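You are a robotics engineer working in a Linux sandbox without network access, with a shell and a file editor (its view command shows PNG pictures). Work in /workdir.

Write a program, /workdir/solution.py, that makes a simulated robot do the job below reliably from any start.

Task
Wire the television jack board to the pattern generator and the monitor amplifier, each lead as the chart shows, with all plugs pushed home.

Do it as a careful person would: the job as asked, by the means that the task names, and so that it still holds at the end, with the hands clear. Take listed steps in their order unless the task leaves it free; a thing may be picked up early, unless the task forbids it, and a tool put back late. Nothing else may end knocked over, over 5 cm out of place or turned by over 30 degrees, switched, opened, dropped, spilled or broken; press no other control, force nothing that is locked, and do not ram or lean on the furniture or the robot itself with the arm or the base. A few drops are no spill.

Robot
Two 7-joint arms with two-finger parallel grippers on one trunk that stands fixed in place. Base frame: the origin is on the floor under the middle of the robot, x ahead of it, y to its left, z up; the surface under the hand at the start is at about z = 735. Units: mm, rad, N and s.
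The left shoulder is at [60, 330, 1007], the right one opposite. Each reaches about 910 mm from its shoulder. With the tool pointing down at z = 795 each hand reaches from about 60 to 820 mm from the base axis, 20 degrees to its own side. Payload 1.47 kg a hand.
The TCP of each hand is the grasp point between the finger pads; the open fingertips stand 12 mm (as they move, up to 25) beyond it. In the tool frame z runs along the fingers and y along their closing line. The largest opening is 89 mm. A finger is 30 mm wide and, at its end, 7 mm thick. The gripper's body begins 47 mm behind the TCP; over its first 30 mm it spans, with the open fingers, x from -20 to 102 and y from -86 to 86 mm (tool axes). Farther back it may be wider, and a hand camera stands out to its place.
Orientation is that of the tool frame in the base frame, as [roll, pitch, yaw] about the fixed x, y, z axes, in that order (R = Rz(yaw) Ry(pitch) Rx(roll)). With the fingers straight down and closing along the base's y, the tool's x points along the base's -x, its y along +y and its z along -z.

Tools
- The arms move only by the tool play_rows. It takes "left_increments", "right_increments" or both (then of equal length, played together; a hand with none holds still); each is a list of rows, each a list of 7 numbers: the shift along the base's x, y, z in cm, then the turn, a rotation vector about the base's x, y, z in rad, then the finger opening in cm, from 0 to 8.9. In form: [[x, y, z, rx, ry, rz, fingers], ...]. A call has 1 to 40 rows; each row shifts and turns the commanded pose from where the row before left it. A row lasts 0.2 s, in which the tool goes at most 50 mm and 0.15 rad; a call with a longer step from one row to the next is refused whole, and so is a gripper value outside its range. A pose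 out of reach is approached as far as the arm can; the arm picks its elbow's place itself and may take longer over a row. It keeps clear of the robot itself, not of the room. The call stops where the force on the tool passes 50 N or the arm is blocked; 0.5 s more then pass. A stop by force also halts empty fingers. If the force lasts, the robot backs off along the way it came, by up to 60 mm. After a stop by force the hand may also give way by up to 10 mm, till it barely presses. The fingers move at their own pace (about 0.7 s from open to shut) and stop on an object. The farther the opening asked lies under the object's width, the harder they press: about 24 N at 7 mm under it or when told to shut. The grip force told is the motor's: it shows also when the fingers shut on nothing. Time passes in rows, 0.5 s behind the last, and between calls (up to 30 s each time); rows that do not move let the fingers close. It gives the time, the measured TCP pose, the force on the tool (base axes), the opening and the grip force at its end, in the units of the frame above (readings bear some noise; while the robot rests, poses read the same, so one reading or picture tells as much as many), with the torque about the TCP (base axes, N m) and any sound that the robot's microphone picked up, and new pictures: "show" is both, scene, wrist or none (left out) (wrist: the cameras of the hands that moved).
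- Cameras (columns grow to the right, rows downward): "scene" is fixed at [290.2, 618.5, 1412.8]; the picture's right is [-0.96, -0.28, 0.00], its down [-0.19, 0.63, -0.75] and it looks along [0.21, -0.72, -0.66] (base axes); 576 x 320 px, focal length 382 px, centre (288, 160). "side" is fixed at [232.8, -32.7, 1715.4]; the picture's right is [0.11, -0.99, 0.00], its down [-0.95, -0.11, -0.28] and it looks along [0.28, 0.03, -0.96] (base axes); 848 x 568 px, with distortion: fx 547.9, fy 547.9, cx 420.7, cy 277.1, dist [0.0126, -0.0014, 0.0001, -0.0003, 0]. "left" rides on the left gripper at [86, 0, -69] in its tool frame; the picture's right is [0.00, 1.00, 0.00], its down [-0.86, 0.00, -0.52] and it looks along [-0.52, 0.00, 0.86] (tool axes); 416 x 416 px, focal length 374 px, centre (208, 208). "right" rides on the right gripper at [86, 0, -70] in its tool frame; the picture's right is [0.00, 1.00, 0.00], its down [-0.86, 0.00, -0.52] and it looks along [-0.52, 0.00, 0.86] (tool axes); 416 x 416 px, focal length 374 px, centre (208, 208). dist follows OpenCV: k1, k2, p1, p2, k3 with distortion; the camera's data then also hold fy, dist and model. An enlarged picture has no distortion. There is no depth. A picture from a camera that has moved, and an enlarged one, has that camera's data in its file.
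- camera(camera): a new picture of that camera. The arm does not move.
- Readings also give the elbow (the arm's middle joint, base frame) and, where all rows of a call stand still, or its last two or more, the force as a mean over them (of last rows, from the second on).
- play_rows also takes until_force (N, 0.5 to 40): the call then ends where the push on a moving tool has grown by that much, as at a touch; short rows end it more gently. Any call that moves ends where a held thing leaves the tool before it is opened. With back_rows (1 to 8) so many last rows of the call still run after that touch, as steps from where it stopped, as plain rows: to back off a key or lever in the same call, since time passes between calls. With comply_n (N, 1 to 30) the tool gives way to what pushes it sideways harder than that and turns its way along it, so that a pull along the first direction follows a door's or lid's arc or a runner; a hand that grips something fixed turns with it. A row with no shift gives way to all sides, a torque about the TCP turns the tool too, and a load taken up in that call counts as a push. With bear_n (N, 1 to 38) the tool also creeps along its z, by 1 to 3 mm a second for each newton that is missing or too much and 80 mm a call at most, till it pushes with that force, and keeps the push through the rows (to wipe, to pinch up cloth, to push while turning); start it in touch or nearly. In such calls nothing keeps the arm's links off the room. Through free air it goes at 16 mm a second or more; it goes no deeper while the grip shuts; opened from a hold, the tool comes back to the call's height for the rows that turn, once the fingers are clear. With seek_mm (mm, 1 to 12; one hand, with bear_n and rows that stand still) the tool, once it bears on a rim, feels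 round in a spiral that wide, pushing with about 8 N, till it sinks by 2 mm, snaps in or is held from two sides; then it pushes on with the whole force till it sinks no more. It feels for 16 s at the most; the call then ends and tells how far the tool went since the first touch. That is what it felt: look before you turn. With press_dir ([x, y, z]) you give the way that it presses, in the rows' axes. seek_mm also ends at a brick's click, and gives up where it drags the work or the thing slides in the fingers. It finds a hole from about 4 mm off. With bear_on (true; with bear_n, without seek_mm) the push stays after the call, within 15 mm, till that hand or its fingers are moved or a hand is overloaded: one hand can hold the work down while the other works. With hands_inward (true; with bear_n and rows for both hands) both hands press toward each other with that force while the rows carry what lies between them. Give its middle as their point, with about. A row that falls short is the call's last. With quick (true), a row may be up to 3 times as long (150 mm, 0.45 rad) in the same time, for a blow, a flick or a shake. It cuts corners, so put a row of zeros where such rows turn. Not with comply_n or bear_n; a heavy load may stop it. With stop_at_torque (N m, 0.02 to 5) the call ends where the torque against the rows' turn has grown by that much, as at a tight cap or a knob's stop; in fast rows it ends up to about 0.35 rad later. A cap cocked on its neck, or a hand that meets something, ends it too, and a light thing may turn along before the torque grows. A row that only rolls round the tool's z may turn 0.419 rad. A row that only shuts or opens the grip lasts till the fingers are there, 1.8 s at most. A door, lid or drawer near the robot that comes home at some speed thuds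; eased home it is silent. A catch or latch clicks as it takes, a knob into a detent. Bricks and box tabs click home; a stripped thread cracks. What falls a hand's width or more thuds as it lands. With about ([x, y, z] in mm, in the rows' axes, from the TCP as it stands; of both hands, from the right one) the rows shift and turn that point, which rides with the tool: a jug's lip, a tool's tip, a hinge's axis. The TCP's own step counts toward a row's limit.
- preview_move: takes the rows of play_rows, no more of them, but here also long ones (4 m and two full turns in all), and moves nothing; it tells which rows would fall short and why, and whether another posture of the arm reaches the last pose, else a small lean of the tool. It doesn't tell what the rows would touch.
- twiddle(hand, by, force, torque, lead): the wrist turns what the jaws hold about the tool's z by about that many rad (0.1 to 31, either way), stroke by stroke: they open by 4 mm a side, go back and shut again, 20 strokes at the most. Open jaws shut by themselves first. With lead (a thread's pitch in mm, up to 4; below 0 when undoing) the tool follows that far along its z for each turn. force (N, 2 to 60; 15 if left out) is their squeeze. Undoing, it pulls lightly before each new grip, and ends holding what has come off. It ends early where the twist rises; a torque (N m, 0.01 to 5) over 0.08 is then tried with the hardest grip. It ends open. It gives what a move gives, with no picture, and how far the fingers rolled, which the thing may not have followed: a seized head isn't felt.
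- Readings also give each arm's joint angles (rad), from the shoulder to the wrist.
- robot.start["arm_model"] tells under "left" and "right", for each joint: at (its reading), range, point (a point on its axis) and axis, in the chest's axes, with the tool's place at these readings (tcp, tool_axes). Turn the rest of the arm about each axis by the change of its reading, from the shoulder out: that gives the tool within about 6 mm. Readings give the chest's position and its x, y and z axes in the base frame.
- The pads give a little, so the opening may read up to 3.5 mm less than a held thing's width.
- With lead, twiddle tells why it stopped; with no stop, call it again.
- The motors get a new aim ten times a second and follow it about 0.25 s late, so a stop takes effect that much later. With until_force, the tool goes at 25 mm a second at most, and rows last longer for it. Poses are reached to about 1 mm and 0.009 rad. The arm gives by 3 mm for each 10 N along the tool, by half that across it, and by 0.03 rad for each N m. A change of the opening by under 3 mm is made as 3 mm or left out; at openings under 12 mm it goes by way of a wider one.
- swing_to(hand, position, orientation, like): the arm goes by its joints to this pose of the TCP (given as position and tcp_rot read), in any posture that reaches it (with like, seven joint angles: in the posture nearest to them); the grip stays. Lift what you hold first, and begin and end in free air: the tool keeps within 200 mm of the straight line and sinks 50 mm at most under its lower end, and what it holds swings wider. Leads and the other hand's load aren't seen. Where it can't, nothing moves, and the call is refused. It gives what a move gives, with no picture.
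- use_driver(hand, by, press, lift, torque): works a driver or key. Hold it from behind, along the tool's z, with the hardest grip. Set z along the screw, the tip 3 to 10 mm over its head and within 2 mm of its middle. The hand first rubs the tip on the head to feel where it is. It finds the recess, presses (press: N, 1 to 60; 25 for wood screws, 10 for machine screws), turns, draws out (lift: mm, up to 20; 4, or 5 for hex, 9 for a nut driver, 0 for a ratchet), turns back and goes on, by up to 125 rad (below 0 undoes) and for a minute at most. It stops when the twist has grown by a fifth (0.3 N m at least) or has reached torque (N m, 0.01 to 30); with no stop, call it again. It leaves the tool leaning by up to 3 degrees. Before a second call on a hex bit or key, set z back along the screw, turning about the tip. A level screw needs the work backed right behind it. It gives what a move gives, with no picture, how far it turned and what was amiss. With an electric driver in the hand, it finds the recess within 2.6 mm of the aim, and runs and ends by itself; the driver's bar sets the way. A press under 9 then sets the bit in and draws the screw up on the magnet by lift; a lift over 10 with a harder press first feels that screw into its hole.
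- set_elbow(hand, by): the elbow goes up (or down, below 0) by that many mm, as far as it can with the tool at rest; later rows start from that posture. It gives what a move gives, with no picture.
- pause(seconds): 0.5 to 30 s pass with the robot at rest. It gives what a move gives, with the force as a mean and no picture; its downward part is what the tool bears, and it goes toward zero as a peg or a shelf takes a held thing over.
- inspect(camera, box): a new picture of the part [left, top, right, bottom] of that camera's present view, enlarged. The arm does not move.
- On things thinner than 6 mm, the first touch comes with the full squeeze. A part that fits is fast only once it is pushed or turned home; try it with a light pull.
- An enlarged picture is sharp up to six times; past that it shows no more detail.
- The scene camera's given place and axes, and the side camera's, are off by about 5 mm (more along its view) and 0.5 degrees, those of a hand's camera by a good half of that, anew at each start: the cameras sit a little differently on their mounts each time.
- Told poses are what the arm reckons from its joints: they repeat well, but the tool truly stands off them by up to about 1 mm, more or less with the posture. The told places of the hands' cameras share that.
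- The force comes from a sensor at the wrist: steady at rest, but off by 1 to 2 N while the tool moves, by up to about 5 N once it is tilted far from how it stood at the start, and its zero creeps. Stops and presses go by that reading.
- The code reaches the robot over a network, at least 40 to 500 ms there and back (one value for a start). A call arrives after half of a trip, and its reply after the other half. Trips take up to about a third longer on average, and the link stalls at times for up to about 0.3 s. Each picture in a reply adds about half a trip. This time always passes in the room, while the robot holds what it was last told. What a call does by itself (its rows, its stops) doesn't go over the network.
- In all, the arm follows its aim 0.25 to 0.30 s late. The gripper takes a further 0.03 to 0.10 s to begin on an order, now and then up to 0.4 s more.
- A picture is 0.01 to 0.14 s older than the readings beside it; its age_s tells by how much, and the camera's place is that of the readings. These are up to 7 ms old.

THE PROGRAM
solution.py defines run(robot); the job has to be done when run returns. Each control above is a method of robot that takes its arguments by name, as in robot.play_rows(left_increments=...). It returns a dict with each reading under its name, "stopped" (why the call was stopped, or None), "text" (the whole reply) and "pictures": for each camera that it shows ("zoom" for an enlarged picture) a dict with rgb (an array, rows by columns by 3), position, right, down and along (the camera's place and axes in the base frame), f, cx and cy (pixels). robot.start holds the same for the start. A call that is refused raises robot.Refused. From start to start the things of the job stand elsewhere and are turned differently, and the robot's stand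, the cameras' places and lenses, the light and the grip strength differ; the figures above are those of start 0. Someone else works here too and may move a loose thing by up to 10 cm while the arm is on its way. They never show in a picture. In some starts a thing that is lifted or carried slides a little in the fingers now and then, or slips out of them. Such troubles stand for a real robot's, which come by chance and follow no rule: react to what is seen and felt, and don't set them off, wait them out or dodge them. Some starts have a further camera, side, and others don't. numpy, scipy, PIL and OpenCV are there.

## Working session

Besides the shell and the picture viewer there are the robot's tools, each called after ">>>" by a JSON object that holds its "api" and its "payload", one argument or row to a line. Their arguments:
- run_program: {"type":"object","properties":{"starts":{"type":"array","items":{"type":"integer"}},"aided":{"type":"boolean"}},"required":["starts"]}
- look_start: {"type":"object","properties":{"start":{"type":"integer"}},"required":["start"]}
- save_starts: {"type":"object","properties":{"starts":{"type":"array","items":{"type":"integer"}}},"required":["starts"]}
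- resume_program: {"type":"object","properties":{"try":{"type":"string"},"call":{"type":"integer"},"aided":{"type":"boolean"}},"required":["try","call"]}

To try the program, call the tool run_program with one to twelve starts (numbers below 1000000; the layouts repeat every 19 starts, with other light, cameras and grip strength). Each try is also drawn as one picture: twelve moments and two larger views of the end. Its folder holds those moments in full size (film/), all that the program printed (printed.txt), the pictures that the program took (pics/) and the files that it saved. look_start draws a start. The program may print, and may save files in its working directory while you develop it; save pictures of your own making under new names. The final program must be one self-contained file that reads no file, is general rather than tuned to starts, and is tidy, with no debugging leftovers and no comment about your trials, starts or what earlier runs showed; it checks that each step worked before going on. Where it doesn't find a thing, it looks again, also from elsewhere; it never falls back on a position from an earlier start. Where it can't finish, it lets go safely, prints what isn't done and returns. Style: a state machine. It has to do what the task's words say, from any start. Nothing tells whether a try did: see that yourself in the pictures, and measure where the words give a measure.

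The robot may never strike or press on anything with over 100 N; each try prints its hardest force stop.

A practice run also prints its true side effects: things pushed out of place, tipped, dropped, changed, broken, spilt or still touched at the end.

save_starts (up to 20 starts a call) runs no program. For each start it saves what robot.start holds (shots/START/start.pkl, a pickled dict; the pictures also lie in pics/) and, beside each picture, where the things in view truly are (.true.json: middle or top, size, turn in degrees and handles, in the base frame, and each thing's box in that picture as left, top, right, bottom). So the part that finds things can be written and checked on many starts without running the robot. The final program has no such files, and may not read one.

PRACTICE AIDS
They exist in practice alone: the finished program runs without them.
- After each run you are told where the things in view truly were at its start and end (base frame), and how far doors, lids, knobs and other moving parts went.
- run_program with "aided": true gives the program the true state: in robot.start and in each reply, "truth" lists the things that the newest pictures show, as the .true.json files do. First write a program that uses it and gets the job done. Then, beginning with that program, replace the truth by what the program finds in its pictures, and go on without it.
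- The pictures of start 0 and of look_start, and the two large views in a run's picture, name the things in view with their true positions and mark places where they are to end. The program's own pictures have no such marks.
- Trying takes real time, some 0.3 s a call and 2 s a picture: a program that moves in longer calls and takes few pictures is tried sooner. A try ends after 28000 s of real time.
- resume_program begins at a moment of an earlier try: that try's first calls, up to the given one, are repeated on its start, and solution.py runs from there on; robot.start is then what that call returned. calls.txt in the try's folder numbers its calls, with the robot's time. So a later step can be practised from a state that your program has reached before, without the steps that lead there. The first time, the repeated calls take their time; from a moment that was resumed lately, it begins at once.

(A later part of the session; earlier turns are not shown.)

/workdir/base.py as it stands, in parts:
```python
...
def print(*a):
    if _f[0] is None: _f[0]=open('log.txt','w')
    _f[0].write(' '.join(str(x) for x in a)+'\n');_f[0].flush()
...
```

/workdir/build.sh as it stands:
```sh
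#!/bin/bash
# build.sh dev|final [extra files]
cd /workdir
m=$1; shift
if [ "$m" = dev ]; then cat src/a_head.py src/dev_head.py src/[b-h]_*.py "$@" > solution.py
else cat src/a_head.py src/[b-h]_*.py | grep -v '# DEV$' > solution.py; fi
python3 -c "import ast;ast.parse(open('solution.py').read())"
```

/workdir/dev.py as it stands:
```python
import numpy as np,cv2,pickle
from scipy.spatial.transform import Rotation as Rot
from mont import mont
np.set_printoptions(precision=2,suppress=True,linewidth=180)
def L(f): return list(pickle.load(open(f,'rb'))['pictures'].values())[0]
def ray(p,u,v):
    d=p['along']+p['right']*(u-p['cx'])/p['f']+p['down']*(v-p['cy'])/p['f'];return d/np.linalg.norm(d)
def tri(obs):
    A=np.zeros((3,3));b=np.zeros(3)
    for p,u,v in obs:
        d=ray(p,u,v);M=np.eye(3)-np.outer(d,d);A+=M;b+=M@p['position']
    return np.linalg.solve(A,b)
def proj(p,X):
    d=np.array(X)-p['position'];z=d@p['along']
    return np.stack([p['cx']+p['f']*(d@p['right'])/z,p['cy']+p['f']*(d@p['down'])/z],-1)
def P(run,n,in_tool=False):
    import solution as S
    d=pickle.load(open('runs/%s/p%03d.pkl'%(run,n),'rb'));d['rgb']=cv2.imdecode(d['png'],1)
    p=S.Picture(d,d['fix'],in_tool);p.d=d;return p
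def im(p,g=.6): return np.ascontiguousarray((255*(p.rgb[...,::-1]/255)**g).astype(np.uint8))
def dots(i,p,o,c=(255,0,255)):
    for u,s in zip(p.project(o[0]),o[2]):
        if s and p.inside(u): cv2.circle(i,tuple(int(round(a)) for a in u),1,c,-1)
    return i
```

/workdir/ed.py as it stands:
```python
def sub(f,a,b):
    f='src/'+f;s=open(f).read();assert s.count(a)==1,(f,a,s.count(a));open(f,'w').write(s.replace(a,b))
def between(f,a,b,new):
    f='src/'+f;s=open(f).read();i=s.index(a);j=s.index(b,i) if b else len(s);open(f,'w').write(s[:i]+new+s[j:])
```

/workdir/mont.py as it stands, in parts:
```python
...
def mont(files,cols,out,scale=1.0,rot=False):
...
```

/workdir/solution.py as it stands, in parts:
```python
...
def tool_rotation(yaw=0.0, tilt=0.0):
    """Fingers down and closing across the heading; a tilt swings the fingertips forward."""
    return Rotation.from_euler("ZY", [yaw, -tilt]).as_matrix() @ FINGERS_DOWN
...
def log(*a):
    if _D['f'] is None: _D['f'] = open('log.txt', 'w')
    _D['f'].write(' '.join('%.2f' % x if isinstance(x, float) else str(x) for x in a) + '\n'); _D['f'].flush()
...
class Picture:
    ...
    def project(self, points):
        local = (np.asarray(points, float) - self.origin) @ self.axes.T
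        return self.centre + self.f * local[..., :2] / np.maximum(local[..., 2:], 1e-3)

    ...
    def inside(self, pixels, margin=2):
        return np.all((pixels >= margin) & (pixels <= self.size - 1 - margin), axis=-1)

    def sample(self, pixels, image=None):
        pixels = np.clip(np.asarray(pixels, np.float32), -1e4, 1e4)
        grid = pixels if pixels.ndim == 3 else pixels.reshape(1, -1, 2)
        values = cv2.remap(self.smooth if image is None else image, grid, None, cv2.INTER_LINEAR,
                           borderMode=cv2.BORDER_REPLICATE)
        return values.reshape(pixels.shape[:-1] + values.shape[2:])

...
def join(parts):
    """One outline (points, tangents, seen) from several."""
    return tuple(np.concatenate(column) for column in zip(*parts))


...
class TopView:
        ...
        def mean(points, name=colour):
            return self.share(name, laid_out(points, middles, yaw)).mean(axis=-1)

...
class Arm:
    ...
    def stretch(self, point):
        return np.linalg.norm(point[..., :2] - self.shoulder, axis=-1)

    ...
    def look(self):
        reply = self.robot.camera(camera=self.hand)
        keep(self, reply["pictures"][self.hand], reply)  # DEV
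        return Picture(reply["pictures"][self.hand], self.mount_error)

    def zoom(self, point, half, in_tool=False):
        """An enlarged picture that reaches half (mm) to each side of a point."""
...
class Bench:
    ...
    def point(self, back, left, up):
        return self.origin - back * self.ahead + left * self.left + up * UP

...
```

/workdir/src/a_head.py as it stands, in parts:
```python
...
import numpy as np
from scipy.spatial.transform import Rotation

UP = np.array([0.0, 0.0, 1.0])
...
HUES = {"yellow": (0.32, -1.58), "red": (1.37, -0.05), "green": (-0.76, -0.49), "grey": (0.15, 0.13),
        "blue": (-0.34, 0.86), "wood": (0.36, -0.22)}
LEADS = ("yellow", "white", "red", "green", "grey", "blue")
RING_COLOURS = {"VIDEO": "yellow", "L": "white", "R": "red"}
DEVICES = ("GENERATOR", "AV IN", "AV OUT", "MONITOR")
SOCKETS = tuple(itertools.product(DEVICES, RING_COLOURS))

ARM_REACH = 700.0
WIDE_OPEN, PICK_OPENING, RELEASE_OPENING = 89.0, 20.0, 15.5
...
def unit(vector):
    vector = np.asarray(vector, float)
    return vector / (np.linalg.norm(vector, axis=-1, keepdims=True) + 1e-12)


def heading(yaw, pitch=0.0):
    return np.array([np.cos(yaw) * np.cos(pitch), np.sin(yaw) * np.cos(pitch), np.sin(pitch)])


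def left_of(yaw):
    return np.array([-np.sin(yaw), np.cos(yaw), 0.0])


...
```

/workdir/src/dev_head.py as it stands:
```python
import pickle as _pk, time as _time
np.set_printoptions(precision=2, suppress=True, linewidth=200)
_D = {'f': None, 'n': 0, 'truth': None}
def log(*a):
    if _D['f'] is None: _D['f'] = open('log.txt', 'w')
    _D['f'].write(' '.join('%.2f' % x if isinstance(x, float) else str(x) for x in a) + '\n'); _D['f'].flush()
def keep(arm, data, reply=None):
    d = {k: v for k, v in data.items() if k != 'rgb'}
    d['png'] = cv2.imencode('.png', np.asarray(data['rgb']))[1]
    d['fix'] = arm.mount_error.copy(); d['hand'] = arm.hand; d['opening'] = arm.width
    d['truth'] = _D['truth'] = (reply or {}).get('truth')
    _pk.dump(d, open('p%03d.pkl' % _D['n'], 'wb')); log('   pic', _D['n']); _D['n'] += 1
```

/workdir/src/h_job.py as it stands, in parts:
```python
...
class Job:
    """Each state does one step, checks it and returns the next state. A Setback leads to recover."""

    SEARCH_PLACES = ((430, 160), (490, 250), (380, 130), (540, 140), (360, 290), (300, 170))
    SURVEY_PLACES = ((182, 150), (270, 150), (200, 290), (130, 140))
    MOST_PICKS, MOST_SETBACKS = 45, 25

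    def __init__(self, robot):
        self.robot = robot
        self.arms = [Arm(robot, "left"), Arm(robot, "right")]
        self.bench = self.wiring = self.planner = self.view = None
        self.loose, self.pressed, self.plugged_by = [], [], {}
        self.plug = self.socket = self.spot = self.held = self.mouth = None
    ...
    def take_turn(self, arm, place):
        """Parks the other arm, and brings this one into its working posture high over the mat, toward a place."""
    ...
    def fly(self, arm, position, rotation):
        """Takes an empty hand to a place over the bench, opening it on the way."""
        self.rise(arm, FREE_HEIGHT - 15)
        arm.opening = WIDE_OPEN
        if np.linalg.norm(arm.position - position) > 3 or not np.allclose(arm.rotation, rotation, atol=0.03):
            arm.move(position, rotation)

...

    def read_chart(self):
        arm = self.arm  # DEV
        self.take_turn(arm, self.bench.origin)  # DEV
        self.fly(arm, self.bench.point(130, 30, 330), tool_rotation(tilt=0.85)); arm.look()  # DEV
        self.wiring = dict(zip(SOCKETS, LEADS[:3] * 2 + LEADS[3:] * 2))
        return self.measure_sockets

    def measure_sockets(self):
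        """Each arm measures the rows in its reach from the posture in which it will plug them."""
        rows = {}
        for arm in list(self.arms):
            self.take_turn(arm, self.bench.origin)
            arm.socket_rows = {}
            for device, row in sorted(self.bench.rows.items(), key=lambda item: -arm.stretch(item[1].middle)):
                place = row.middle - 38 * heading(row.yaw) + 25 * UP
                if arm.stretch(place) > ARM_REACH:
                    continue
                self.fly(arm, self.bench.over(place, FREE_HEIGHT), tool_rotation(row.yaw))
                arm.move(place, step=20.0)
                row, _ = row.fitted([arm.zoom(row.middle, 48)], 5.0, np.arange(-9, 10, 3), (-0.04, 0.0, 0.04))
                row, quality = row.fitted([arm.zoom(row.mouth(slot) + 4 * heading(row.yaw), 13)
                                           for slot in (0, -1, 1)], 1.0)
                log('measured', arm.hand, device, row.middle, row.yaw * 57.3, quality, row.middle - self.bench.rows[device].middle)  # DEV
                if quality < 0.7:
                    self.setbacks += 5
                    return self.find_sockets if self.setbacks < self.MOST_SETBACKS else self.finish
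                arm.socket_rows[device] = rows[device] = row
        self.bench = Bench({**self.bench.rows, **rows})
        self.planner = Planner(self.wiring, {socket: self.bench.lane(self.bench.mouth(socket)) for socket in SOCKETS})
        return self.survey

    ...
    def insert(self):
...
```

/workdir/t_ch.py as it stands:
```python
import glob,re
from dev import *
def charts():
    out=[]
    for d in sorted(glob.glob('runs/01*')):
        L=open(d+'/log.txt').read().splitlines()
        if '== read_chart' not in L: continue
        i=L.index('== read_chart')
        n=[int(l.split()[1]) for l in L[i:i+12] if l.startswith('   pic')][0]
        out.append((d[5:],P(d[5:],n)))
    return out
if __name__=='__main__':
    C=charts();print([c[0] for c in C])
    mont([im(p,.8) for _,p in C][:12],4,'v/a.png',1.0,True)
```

View /workdir/v/a.png

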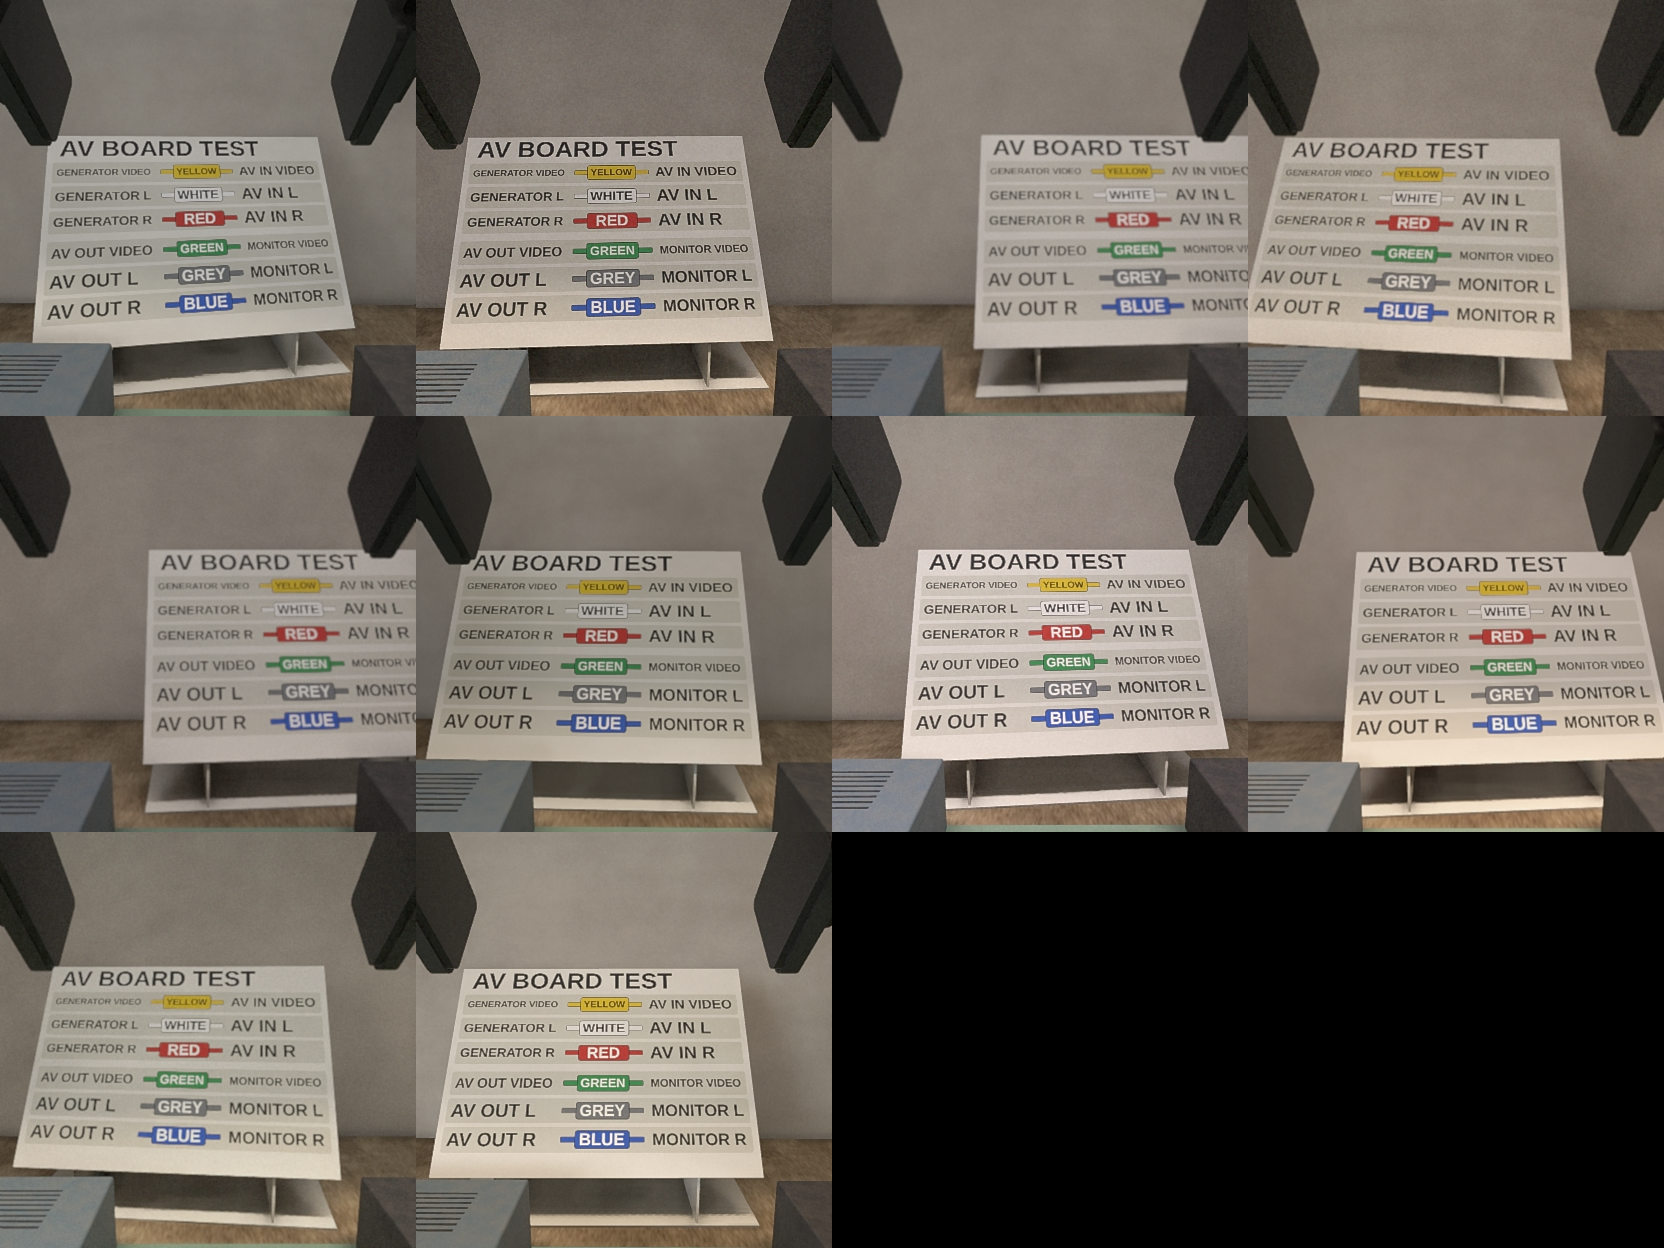

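```bash
cd /workdir && python3 - <<'E'
import json,glob,numpy as np
for s in range(19):
    T={}
    for f in glob.glob('shots/%d/pics/*.true.json'%s):
        j=json.load(open(f))
        j=j if isinstance(j,list) else j.get('things',j)
        for t in j: T[t.get('name')]=t
    if s==0: print(list(T))
    print(s,[(k,{a:b for a,b in v.items() if a not in('name','box')}) for k,v in T.items() if 'plug' not in k and 'lead' not in k][:3])
E
python3 - <<'E'
import sys;sys.path.insert(0,'/workdir')
import os;os.chdir('/workdir')
from t_ch import *
C=dict(charts())
p=C['012_start8']
# corners in rotated montage tile (416,832)
c=np.array([[464,969],[738,969],[764,1177],[429,1177]],float)-[416,832]
c=415-c
r=[np.append((q-p.centre)/p.f,1)@p.axes for q in c]
v=np.cross(np.cross(r[0],r[3]),np.cross(r[1],r[2]));v/=np.linalg.norm(v);print(v,np.arctan2(v[0],v[2])*57.3,p.origin,[x/np.linalg.norm(x) for x in r])
E
grep -m3 measured runs/012_start8/log.txt
```

```text
['yellow patch lead', 'yellow patch plug', 'white patch lead', 'white patch plug', 'red patch lead', 'red patch plug', 'green patch lead', 'green patch plug', 'grey patch lead', 'grey patch plug', 'blue patch lead']
0 []
1 []
2 []
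3 []
4 []
5 []
6 []
7 []
8 []
9 []
10 []
11 []
12 []
13 []
14 []
15 []
16 []
17 []
18 []
[-0.51 -0.   -0.86] -149.56883114722405 [ 344.62   56.18 1058.49] [array([0.92, 0.39, 0.01]), array([ 0.96, -0.28,  0.01]), array([ 0.82, -0.33, -0.48]), array([ 0.77,  0.44, -0.45])]
measured left MONITOR [ 584.2  -165.13  788.97] -0.20 1.00 [ 0.94 -1.74  1.57]
measured left AV OUT [584.59 -22.06 788.96] -0.17 1.00 [1.04 0.22 0.53]
measured left AV IN [584.96  78.09 788.67] -0.21 0.99 [1.28 0.36 0.05]
```

```bash
cd /workdir && cat > src/e_chart.py <<'E'


# ---------------------------------------------------------------- the chart

class Chart:
    """The chart's card as seen square on, at a millimetre a cell.

    Each of its lines names two sockets, with a label in the lead's colour between them.
    """

    HALF_WIDTH, HALF_HEIGHT = 280, 160
    LABEL_HALF_WIDTH = 53

    def __init__(self, pictures, centre, yaw):
        right, down = np.meshgrid(*(np.arange(-half, half) for half in (self.HALF_WIDTH, self.HALF_HEIGHT)))
        self.cells = centre - right[..., None] * left_of(yaw) - down[..., None] * heading(yaw, CHART_SLOPE)
        rgb = pictures[0].sample(pictures[0].project(self.cells), pictures[0].rgb)
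        for picture in pictures[1:]:
            pixels = picture.project(self.cells)
            rgb = np.where(picture.inside(pixels)[..., None], picture.sample(pixels, picture.rgb), rgb)
        self.logs = np.log(cv2.GaussianBlur(rgb, (0, 0), 0.6) + 6.0)
        self.ink = cv2.morphologyEx(self.logs.max(axis=-1), cv2.MORPH_BLACKHAT, np.ones((21, 5), np.uint8))

    def straightness(self):
        """How well the lines of text lie along the cells' rows."""
        return np.sum(np.diff(np.minimum(self.ink, 0.6).mean(axis=1)) ** 2)

    def label_column(self):
        """The column of cells along which the coloured labels stand one over the other."""
        hue = self.logs[..., ::2] - self.logs[..., 1:2]
        hue = hue - np.median(hue, axis=(0, 1))
        amounts = []
        for colour in ("yellow", "red", "green", "blue"):
            along = hue @ unit(np.subtract(HUES[colour], HUES["grey"]))
            coloured = (along > 0.35) & (along > 0.9 * np.linalg.norm(hue, axis=-1))
            amounts.append(gaussian_filter1d(coloured.sum(axis=0) + 0.01, 25.0, mode="constant"))
        return int(np.argmax(np.prod(amounts, axis=0)))

    def middle(self):
        return self.cells[self.HALF_HEIGHT, self.label_column()]

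    def label_colour(self, row, column):
        label = np.median(self.logs[row - 10:row + 11, column - 32:column + 33], axis=(0, 1))
        paper = np.percentile(self.logs[row - 10:row + 11, column - 150:column + 150], 70, axis=(0, 1))
        red, green, blue = label - paper
        hue = np.array([red - green, blue - green]) + HUES["grey"]
        colour = min(HUES.keys() & LEADS, key=lambda name: np.linalg.norm(hue - HUES[name]))
        log('label', colour, hue, green)  # DEV
        return "white" if colour == "grey" and green > -0.2 else colour

    def texts(self, column):
        """The pieces of text beside the labels, each as its row and its ink."""
        marks = (self.ink > 0.22).astype(np.uint8)
        marks[:, column - self.LABEL_HALF_WIDTH:column + self.LABEL_HALF_WIDTH] = 0
        boxes = cv2.connectedComponentsWithStats(cv2.morphologyEx(marks, cv2.MORPH_CLOSE, np.ones((1, 13))))[2]
        return [(top + height // 2, self.ink[top:top + height, left:left + width])
                for left, top, width, height, _ in boxes if 6 < height < 26 and 50 < width < 185 and top > 10]

    def wiring(self):
        """The lead that belongs in each socket, or None where the card cannot be read beyond doubt."""
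        column = self.label_column()
        texts = self.texts(column)
        if len(texts) < len(SOCKETS) or abs(column - self.HALF_WIDTH) > 80:
            return None
        likeness = np.array([word_shape(lettering(" ".join(socket))) for socket in SOCKETS]) @ np.array(
            [word_shape(ink) for _, ink in texts]).T
        names, places = linear_sum_assignment(likeness, maximize=True)
        self.likeness = likeness  # DEV
        log('chart', len(texts), column, likeness[names, places], (likeness[names, places] - np.sort(likeness[:, places], axis=0)[-2]))  # DEV
        wiring = {SOCKETS[name]: self.label_colour(texts[place][0], column) for name, place in zip(names, places)}
        legible = likeness[names, places].min() > 0.3 and sorted(wiring.values()) == sorted(2 * LEADS)
        return wiring if legible else None


def lettering(text):
    """The ink of a text in bold capitals."""
    image = Image.new("L", (600, 80))
    ImageDraw.Draw(image).text((10, 10), text, fill=255, font=ImageFont.load_default(48), stroke_width=1)
    return np.asarray(image, np.float32)


def word_shape(ink):
    """A text's ink as a unit vector that does not depend on its size. Its last letter counts as much as the rest."""
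    rows = np.flatnonzero(ink.mean(axis=1) > 0.5 * ink.mean(axis=1).max())
    ink = ink[rows[0]:rows[-1] + 1]
    columns = np.flatnonzero(ink.max(axis=0) > 0.4 * ink.max())
    ink = ink[:, columns[0]:columns[-1] + 1]
    parts = [cv2.GaussianBlur(cv2.resize(part, (width, 12), interpolation=cv2.INTER_AREA), (0, 0), 1.0)
             for part, width in ((ink, 96), (ink[:, -len(ink):], 12))]
    return unit(np.concatenate([unit((part - part.mean()).ravel()) for part in parts]))
E
python3 - <<'E'
from ed import *
sub('a_head.py','from scipy.spatial.transform import Rotation\n','from PIL import Image, ImageDraw, ImageFont\nfrom scipy.ndimage import gaussian_filter1d\nfrom scipy.optimize import linear_sum_assignment\nfrom scipy.spatial.transform import Rotation\n')
sub('a_head.py','SOCKETS = tuple(itertools.product(DEVICES, RING_COLOURS))\n','SOCKETS = tuple(itertools.product(DEVICES, RING_COLOURS))\nCHART_SLOPE = 1.05\n')
E
./build.sh dev
cat > t_ch2.py <<'E'
from t_ch import *
import solution as S,sys,re
S.log=lambda *a:print('  ',*a) if a[0]!='label' or len(sys.argv)>2 else None
V=[]
good=dict(zip(S.SOCKETS, S.LEADS[:3] * 2 + S.LEADS[3:] * 2))
for name,p in charts():
    b=float(sys.argv[1])
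    if b: p.rgb=cv2.GaussianBlur(p.rgb,(0,0),b)
    c0=p.told_origin+[515,-30,-138]
    mid=S.Chart([p],c0,0.0).middle()
    yaws=np.arange(-.36,.37,.03)
    cs=[S.Chart([p],mid,y) for y in yaws];k=np.argmax([c.straightness() for c in cs]);c=cs[k]
    w=c.wiring();print(name,mid-c0,round(yaws[k],2),w==good if w else None)
    V+=[np.exp(c.logs)[...,::-1].clip(0,255).astype(np.uint8),cv2.cvtColor(((c.ink>.22)*100+c.ink*150).clip(0,255).astype(np.uint8),cv2.COLOR_GRAY2BGR)]
    k=c.label_column();V[-1][:,[k-53,k+53]]=(0,0,255)
mont(V[:4]+V[8:16],4,'v/a.png',.75)
E
python3 t_ch2.py 0
```

```text
   chart 15 281 [0.81 0.5  0.72 0.8  0.86 0.72 0.8  0.83 0.67 0.26 0.19 0.61] [ 0.35  0.05  0.33  0.19  0.36  0.36  0.38  0.34  0.33 -0.03 -0.    0.29]
010_start0 [ 0. 41.  0.] 0.09 None
   chart 15 278 [0.81 0.87 0.78 0.86 0.85 0.57 0.69 0.7  0.4  0.37 0.54 0.65] [ 0.32  0.34  0.36  0.25  0.34  0.3   0.34  0.33  0.31 -0.05  0.    0.28]
010_start1 [ 0. 47.  0.] -0.03 None
010_start2 [   0. -105.    0.] 0.0 None
   chart 13 280 [ 0.69  0.1   0.51  0.7   0.71  0.36  0.69  0.86  0.36  0.49 -0.09  0.28] [ 0.26 -0.03  0.2   0.17  0.28  0.14  0.29  0.34  0.16  0.19 -0.29  0.02]
010_start3 [ 0. 90.  0.] -0.03 None
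012_start2 [   0. -109.    0.] -0.03 None
   chart 14 280 [0.61 0.76 0.53 0.74 0.84 0.31 0.72 0.88 0.36 0.34 0.07 0.22] [ 0.36  0.3   0.22  0.14  0.34  0.09  0.28  0.37  0.18  0.    0.   -0.02]
012_start4 [ 0. 62.  0.] 0.0 None
   chart 13 280 [0.73 0.88 0.78 0.84 0.88 0.52 0.72 0.85 0.78 0.38 0.47 0.7 ] [ 0.35  0.34  0.34  0.27  0.37  0.29  0.35  0.33  0.36 -0.02  0.    0.29]
012_start5 [  0. -10.   0.] 0.0 None
   chart 13 280 [0.65 0.47 0.72 0.79 0.81 0.53 0.77 0.84 0.62 0.31 0.24 0.45] [ 0.33  0.07  0.31  0.22  0.33  0.28  0.35  0.34  0.32 -0.03 -0.03  0.05]
012_start6 [  0. -48.   0.] 0.0 None
   chart 14 280 [ 0.69  0.56  0.14  0.69  0.8   0.11  0.62  0.85  0.21  0.41 -0.01  0.27] [ 0.33  0.28  0.03  0.12  0.31 -0.03  0.26  0.32 -0.01  0.19 -0.    0.03]
012_start7 [ 0. 66.  0.] 0.0 None
   chart 12 279 [ 0.79 -0.03  0.84  0.77  0.88  0.69  0.77  0.87  0.5   0.21  0.53  0.68] [ 0.36 -0.46  0.33  0.2   0.37  0.36  0.38  0.35  0.37  0.    0.    0.3 ]
012_start8 [ 0. 57.  0.] -0.06 None
```

View /workdir/v/a.png

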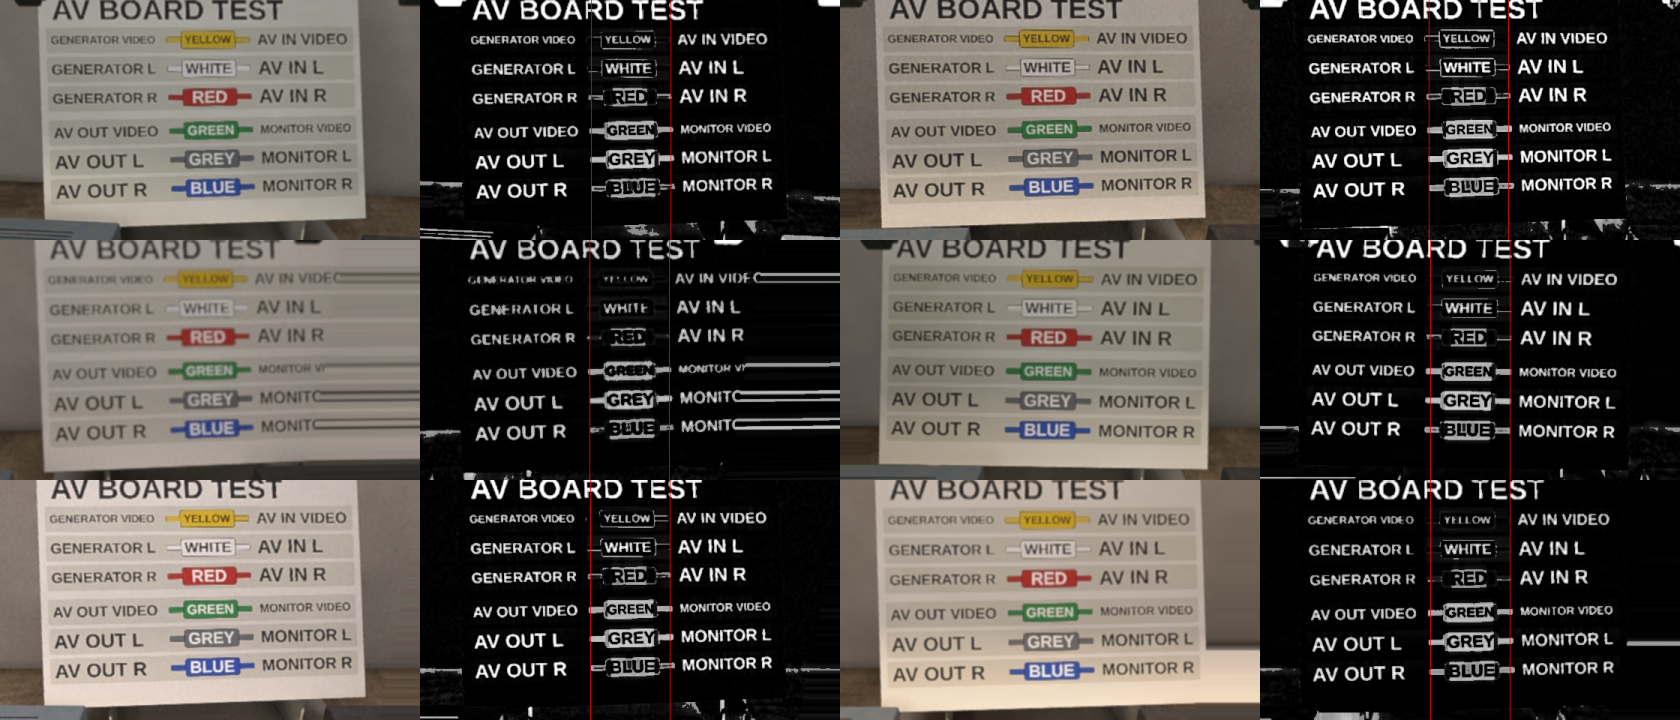

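```bash
cd /workdir && python3 - <<'E'
from ed import *
between('e_chart.py','        self.ink = cv2.morph','    def label_column','''        light = self.logs.max(axis=-1)
        paper = cv2.morphologyEx(light, cv2.MORPH_CLOSE, np.ones((15, 15), np.uint8))
        self.ink = (paper - light) * (paper > np.percentile(paper, 75) - 0.3)

    def straightness(self):
        """How well the lines of text lie along the cells' rows."""
        profile = np.clip(self.ink - 0.15, 0, 0.3).mean(axis=1) + 1e-6
        return np.mean((profile[4:] - profile[:-4]) ** 2) / profile.mean() ** 2

''')
sub('e_chart.py','''        marks = (self.ink > 0.22).astype(np.uint8)
        marks[:, column - self.LABEL_HALF_WIDTH:column + self.LABEL_HALF_WIDTH] = 0
''','''        marks = (self.ink > 0.2).astype(np.uint8)
        pieces = cv2.connectedComponents(marks)[1]
        marks[np.isin(pieces, pieces[:, column - self.LABEL_HALF_WIDTH:column + self.LABEL_HALF_WIDTH])] = 0
''')
sub('e_chart.py','LABEL_HALF_WIDTH = 53','LABEL_HALF_WIDTH = 50')
E
./build.sh dev; python3 t_ch2.py 0; python3 t_ch2.py 0 1 | grep label | head -24 | sort | paste - - -
```

```text
   chart 12 281 [ 0.81 -0.15  0.71  0.81  0.86  0.71  0.8   0.83  0.67  0.58  0.81  0.61] [ 0.35 -0.33  0.33  0.2   0.36  0.36  0.38  0.34  0.34  0.26  0.31  0.29]
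010_start0 [ 0. 41.  0.] 0.09 None
   chart 12 278 [0.81 0.87 0.77 0.86 0.86 0.56 0.69 0.7  0.58 0.76 0.85 0.65] [0.32 0.34 0.35 0.25 0.34 0.3  0.34 0.33 0.32 0.35 0.31 0.28]
010_start1 [ 0. 47.  0.] -0.03 None
010_start2 [   0. -105.    0.] -0.03 None
   chart 13 277 [ 0.66 -0.14  0.58  0.59  0.73  0.42  0.77  0.88  0.52  0.61  0.84  0.68] [ 0.26 -0.16  0.31  0.15  0.27  0.25  0.36  0.36  0.31  0.3   0.3   0.32]
010_start3 [ 0. 90.  0.] -0.15 None
012_start2 [   0. -109.    0.] -0.03 None
   chart 12 280 [ 0.66  0.66  0.53  0.69  0.85  0.36  0.69  0.84  0.38  0.44 -0.04  0.17] [ 0.33  0.3   0.23  0.16  0.35  0.13  0.29  0.33  0.16  0.19 -0.28 -0.06]
012_start4 [ 0. 62.  0.] 0.03 None
   chart 12 280 [0.73 0.82 0.77 0.84 0.88 0.7  0.72 0.85 0.77 0.72 0.79 0.69] [0.35 0.33 0.34 0.27 0.37 0.28 0.35 0.33 0.36 0.31 0.29 0.29]
012_start5 [  0. -10.   0.] 0.0 None
   chart 12 280 [ 0.66 -0.32  0.71  0.79  0.77  0.53  0.76  0.84  0.62  0.64  0.78  0.61] [ 0.33 -0.57  0.31  0.22  0.27  0.28  0.35  0.34  0.32  0.31  0.3   0.26]
012_start6 [  0. -48.   0.] 0.0 None
   chart 12 278 [0.73 0.73 0.57 0.76 0.67 0.44 0.72 0.8  0.72 0.6  0.73 0.54] [0.33 0.31 0.3  0.18 0.18 0.31 0.32 0.31 0.34 0.3  0.22 0.25]
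012_start7 [ 0. 66.  0.] -0.15 None
   chart 12 279 [ 0.79 -0.28  0.83  0.77  0.88  0.59  0.77  0.87  0.49  0.73  0.79  0.68] [ 0.36 -0.5   0.33  0.2   0.37  0.26  0.39  0.35  0.37  0.3   0.28  0.3 ]
012_start8 [ 0. 57.  0.] -0.06 None
   label grey [-0.06  0.01] -0.15282059	   label grey [-0.07  0.  ] -0.16140175	   label grey [-0.12 -0.03] -0.19290829
   label grey [-0.16 -0.06] -0.25424957	   label grey [0.04 0.5 ] -0.4092536	   label grey [0.06 0.44] -0.31275606
   label grey [0.06 0.45] -0.3479681	   label grey [0.08 0.4 ] -0.2762704	   label grey [0.13 0.17] -0.25097227
   label grey [0.13 0.17] -0.25813007	   label grey [0.13 0.18] -0.3322692	   label grey [0.14 0.17] -0.2442069
   label grey [0.14 0.17] 0.037181854	   label grey [0.14 0.17] 0.05759144	   label grey [0.14 0.18] 0.0039458275
   label grey [0.14 0.18] 0.050615788	   label grey [0.6  0.13] -0.52208805	   label grey [0.68 0.13] -0.603879
   label grey [0.76 0.13] -0.6897392	   label red [0.9  0.13] -0.82444143	   label yellow [ 0.26 -0.97] -0.08618975
   label yellow [ 0.27 -0.92] -0.079806805	   label yellow [ 0.27 -0.92] -0.08013868	   label yellow [ 0.27 -0.97] -0.09143305
```

View /workdir/v/a.png

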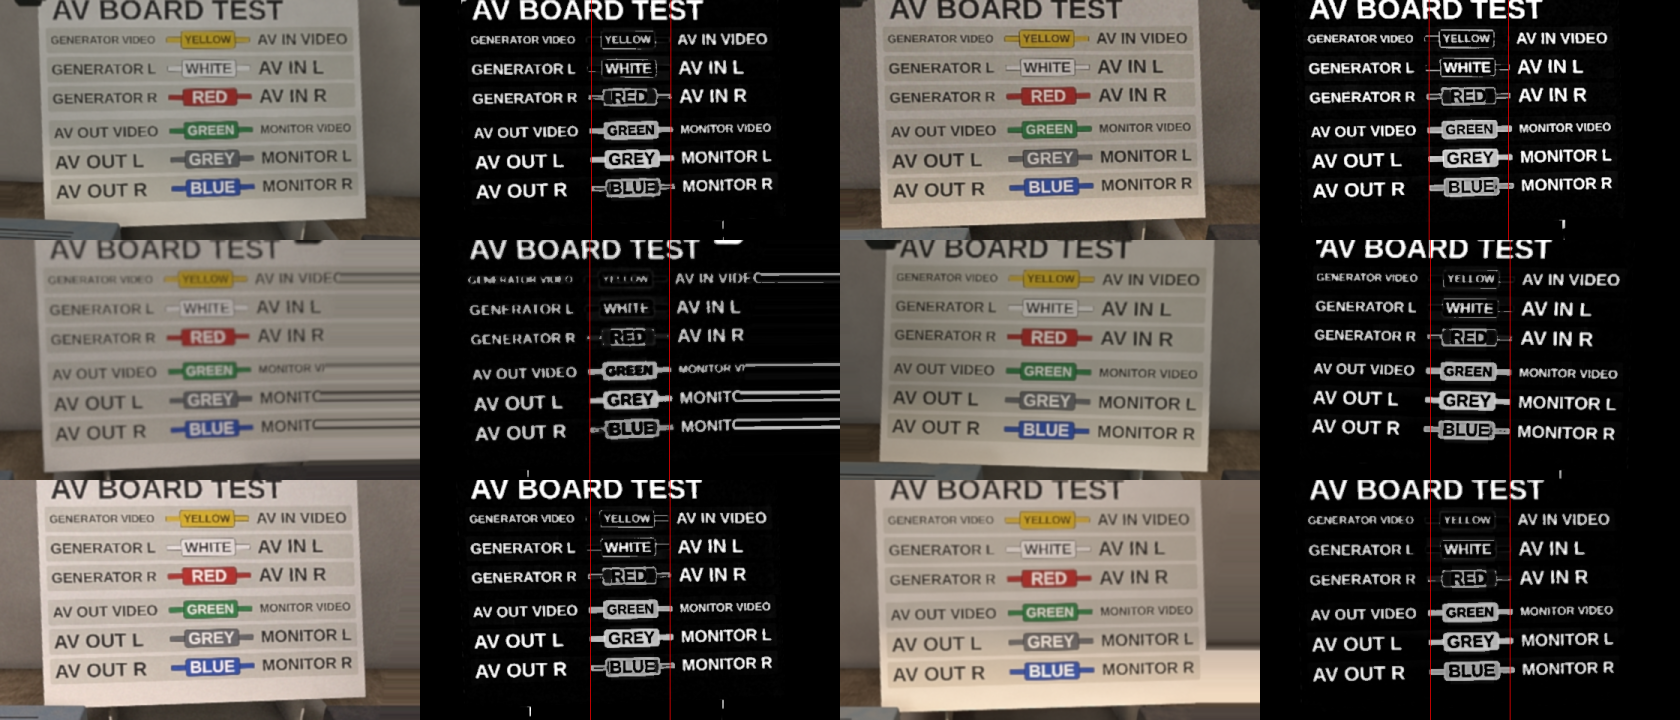

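```bash
cd /workdir && cat > src/e_chart.py <<'E'


# ---------------------------------------------------------------- the chart

class Chart:
    """The chart's card as seen square on, at about a millimetre a cell.

    Each of its lines names two sockets, with a label in the lead's colour between them.
    """

    HALF_WIDTH, HALF_HEIGHT = 280, 170
    LABEL_HUES = {name: unit(np.subtract(HUES[name], HUES["grey"])) for name in ("yellow", "red", "green", "blue")}

    def __init__(self, pictures, centre, yaw):
        right, down = np.meshgrid(*(np.arange(-half, half) for half in (self.HALF_WIDTH, self.HALF_HEIGHT)))
        cells = centre - right[..., None] * left_of(yaw) - down[..., None] * heading(yaw, CHART_SLOPE)
        rgb = np.zeros(cells.shape, np.float32)
        for picture in pictures:
            pixels = picture.project(cells)
            rgb = np.where(picture.inside(pixels)[..., None], picture.sample(pixels, picture.rgb), rgb)
        logs = np.log(cv2.GaussianBlur(rgb, (0, 0), 0.6) + 6.0)
        paper = cv2.morphologyEx(logs.max(axis=-1), cv2.MORPH_CLOSE, np.ones((15, 15), np.uint8))
        pale = paper > np.percentile(paper, 80) - 0.35
        self.ink = (paper - logs.max(axis=-1)) * pale
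        hue = logs[..., ::2] - logs[..., 1:2]
        self.hue = hue - np.median(hue[pale], axis=0)
        self.label_column = self.find_labels()
        self.middle = cells[self.HALF_HEIGHT, self.label_column]
        self.rgb = rgb  # DEV

    def find_labels(self):
        """The column of cells along which the coloured labels stand one over the other."""
        amounts = []
        for hue in self.LABEL_HUES.values():
            coloured = self.hue @ hue > np.maximum(0.3, 0.9 * np.linalg.norm(self.hue, axis=-1))
            amounts.append(gaussian_filter1d(coloured.sum(axis=0) + 0.01, 25.0, mode="constant"))
        return int(np.clip(np.argmax(np.prod(amounts, axis=0)), 50, 2 * self.HALF_WIDTH - 50))

    def texts(self):
        """The pieces of text beside the labels: the row of each one's label, and its ink."""
        marks = (self.ink > 0.2).astype(np.uint8)
        pieces = cv2.connectedComponents(marks)[1]
        marks[np.isin(pieces, pieces[:, self.label_column - 48:self.label_column + 48])] = 0
        _, pieces, boxes, _ = cv2.connectedComponentsWithStats(cv2.dilate(marks, np.ones((1, 15), np.uint8)))
        texts = []
        for number, (_, top, width, height, _) in enumerate(boxes):
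            if 6 < height < 30 and 65 < width < 210 and top > 15:
                rows, columns = np.nonzero(pieces == number)
                slope, row = np.polyfit(columns - self.label_column, rows, 1)
                level = np.array([[1, 0, 0], [-slope, 1, slope * columns.mean()]])
                texts.append((int(row), cv2.warpAffine(self.ink * (pieces == number), level, marks.shape[::-1])))
        return texts

    def label_scores(self, row):
        """How much the label in a row is like each of the leads."""
        area = np.s_[max(row - 10, 0):row + 11, self.label_column - 45:self.label_column + 46]
        scores = {name: self.hue[area].mean(axis=(0, 1)) @ hue for name, hue in self.LABEL_HUES.items()}
        scores.update(white=0.0, grey=0.3 * self.ink[area].mean())
        log('label', row, np.array([scores[name] for name in LEADS]))  # DEV
        return [scores[name] for name in LEADS]

    def wiring(self):
        """The lead that belongs in each socket, or None where the card cannot be read beyond doubt."""
        texts = self.texts()
        if len(texts) < len(SOCKETS):
            return None
        shapes, names = [word_shape(ink) for _, ink in texts], [lettering(" ".join(socket)) for socket in SOCKETS]
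        likeness = np.array([[word_likeness(shape, name) for shape in shapes] for name in names])
        _, matches = linear_sum_assignment(likeness, maximize=True)
        rows = np.array([texts[match][0] for match in matches])
        leads = linear_sum_assignment([2 * self.label_scores(row) for row in rows], maximize=True)[1] % len(LEADS)
        log('chart', len(texts), likeness[:, matches].diagonal(), likeness[:, matches].diagonal() - np.sort(likeness[:, matches], axis=0)[-2], max(np.ptp(rows[leads == lead]) for lead in leads))  # DEV
        if likeness[:, matches].diagonal().min() < 0.5 or any(np.ptp(rows[leads == lead]) > 18 for lead in leads):
            return None
        return {socket: LEADS[lead] for socket, lead in zip(SOCKETS, leads)}


def word_shape(ink):
    """A level text's ink, cut to its outline and brought to one size."""
    rows = np.flatnonzero(ink.mean(axis=1) > 0.45 * ink.mean(axis=1).max())
    ink = ink[rows[0]:rows[-1] + 1]
    columns = np.flatnonzero(ink.max(axis=0) > 0.3 * ink.max())
    return cv2.resize(ink[:, columns[0]:columns[-1] + 1], (96, 12), interpolation=cv2.INTER_AREA)


def lettering(text):
    """The shape of a text in bold capitals."""
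    image = Image.new("L", (600, 80))
    ImageDraw.Draw(image).text((10, 10), text, fill=255, font=ImageFont.load_default(48), stroke_width=1)
    return word_shape(np.asarray(image, np.float32))


def word_likeness(seen, name):
    """Compares two shapes stretch by stretch, each with some play; the last letter counts most."""
    seen, name = (cv2.GaussianBlur(np.pad(shape, margin), (0, 0), 0.9)
                  for shape, margin in ((seen, ((1, 1), (4, 4))), (name, 0)))
    stretches = [(start, start + 24) for start in range(0, 73, 12)] + [(80, 96), (86, 96)]
    return np.mean([cv2.matchTemplate(seen[:, a:b + 8], name[:, a:b], cv2.TM_CCOEFF_NORMED).max() for a, b in stretches])
E
python3 - <<'E'
from ed import *
between('h_job.py','    def read_chart','    def measure_sockets','''    def read_chart(self):
        """Finds the card behind the boxes, brings the camera before its middle and reads it."""
        bench = self.bench
        for back, lane, up in self.CHART_VIEWS:
            arm = min(self.arms, key=lambda arm: arm.stretch(bench.point(0, lane, 0)))
            self.take_turn(arm, bench.origin)
            for _ in range(2):
                self.fly(arm, bench.point(back, lane, up), tool_rotation(bench.yaw, tilt=0.85))
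                pictures = [arm.look()]
                middle = Chart(pictures, bench.point(-275, lane, 175), bench.yaw).middle
                lane = np.clip(bench.lane(middle), -170, 170)
            pictures += [arm.zoom(middle + side * 125 * bench.left, 140) for side in (-1, 1)]
            self.wiring = Chart(pictures, middle, bench.yaw).wiring()
            log('WIRING', self.wiring == dict(zip(SOCKETS, LEADS[:3] * 2 + LEADS[3:] * 2)), middle.tolist(), bench.yaw)  # DEV
            if self.wiring:
                return self.measure_sockets
        return self.finish

''')
sub('h_job.py','    SURVEY_PLACES =','    CHART_VIEWS = ((130, 0, 330), (180, 130, 300), (180, -130, 300), (90, 0, 360))\n    SURVEY_PLACES =')
E
./build.sh dev
cat > t_ch2.py <<'E'
from t_ch import *
import solution as S,sys,re
S.log=lambda *a:print('  ',*a) if a[0]!='label' or len(sys.argv)>2 else None
V=[]
good=dict(zip(S.SOCKETS, S.LEADS[:3] * 2 + S.LEADS[3:] * 2))
for name,p in charts():
    if name>'013':continue
    b=float(sys.argv[1])
    if b: p.rgb=cv2.GaussianBlur(p.rgb,(0,0),b)
    c0=p.told_origin+[515,-30,-138]
    mid=S.Chart([p],c0,0.0).middle
    c=S.Chart([p],mid,0.)
    w=c.wiring();print(name,mid-c0,w==good if w else None)
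E
python3 t_ch2.py 0;  python3 t_ch2.py 0 1 | grep label | head -6
```

```text
   chart 12 [0.5  0.73 0.76 0.77 0.89 0.87 0.77 0.9  0.87 0.7  0.87 0.85] [0.21 0.16 0.13 0.36 0.27 0.18 0.34 0.25 0.15 0.36 0.19 0.14] 2
010_start0 [ 0. 42.  0.] True
   chart 12 [0.62 0.75 0.77 0.8  0.92 0.9  0.81 0.91 0.88 0.75 0.86 0.86] [0.34 0.17 0.12 0.39 0.27 0.21 0.37 0.23 0.15 0.35 0.17 0.13] 1
010_start1 [ 0. 48.  0.] True
   chart 12 [0.35 0.63 0.64 0.5  0.88 0.88 0.7  0.88 0.86 0.16 0.24 0.57] [ 0.02  0.12  0.13  0.1   0.26  0.19  0.33  0.23  0.15 -0.18 -0.21  0.01] 1
010_start2 [   0. -105.    0.] None
   chart 12 [0.47 0.64 0.67 0.76 0.87 0.89 0.8  0.89 0.87 0.63 0.83 0.81] [0.17 0.14 0.13 0.35 0.22 0.19 0.34 0.24 0.14 0.26 0.17 0.14] 2
010_start3 [ 0. 91.  0.] None
   chart 12 [0.36 0.68 0.69 0.56 0.89 0.88 0.74 0.88 0.85 0.16 0.26 0.54] [ 0.03  0.19  0.15  0.18  0.27  0.2   0.33  0.24  0.15 -0.27 -0.2   0.  ] 2
012_start2 [   0. -108.    0.] None
   chart 12 [0.53 0.72 0.73 0.81 0.9  0.89 0.8  0.9  0.87 0.71 0.84 0.82] [0.19 0.18 0.13 0.4  0.25 0.17 0.38 0.24 0.15 0.32 0.16 0.12] 2
012_start4 [ 0. 62.  0.] True
   chart 12 [0.51 0.75 0.76 0.83 0.9  0.91 0.76 0.9  0.88 0.71 0.87 0.85] [0.2  0.18 0.13 0.41 0.26 0.2  0.34 0.24 0.15 0.38 0.17 0.14] 2
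012_start5 [  0. -10.   0.] True
   chart 12 [0.51 0.69 0.73 0.77 0.9  0.89 0.77 0.89 0.86 0.67 0.85 0.84] [0.2  0.11 0.12 0.37 0.25 0.19 0.35 0.2  0.14 0.32 0.17 0.14] 2
012_start6 [  0. -47.   0.] True
   chart 12 [0.48 0.69 0.64 0.79 0.88 0.87 0.77 0.88 0.87 0.7  0.84 0.79] [0.17 0.16 0.1  0.38 0.24 0.17 0.34 0.22 0.16 0.28 0.19 0.13] 2
012_start7 [ 0. 67.  0.] None
   chart 12 [0.62 0.73 0.8  0.77 0.92 0.9  0.81 0.89 0.87 0.75 0.88 0.86] [0.28 0.15 0.17 0.34 0.26 0.19 0.37 0.21 0.16 0.35 0.17 0.14] 2
012_start8 [ 0. 57.  0.] True
   label 62 [ 0.93  0.    0.26  0.42  0.03 -0.84]
   label 100 [-0.04  0.   -0.01 -0.01  0.06  0.04]
   label 138 [ 0.05  0.    0.51 -0.43  0.05 -0.29]
   label 62 [ 0.93  0.    0.26  0.42  0.03 -0.84]
   label 100 [-0.04  0.   -0.01 -0.01  0.06  0.04]
   label 139 [ 0.05  0.    0.52 -0.44  0.05 -0.29]
```

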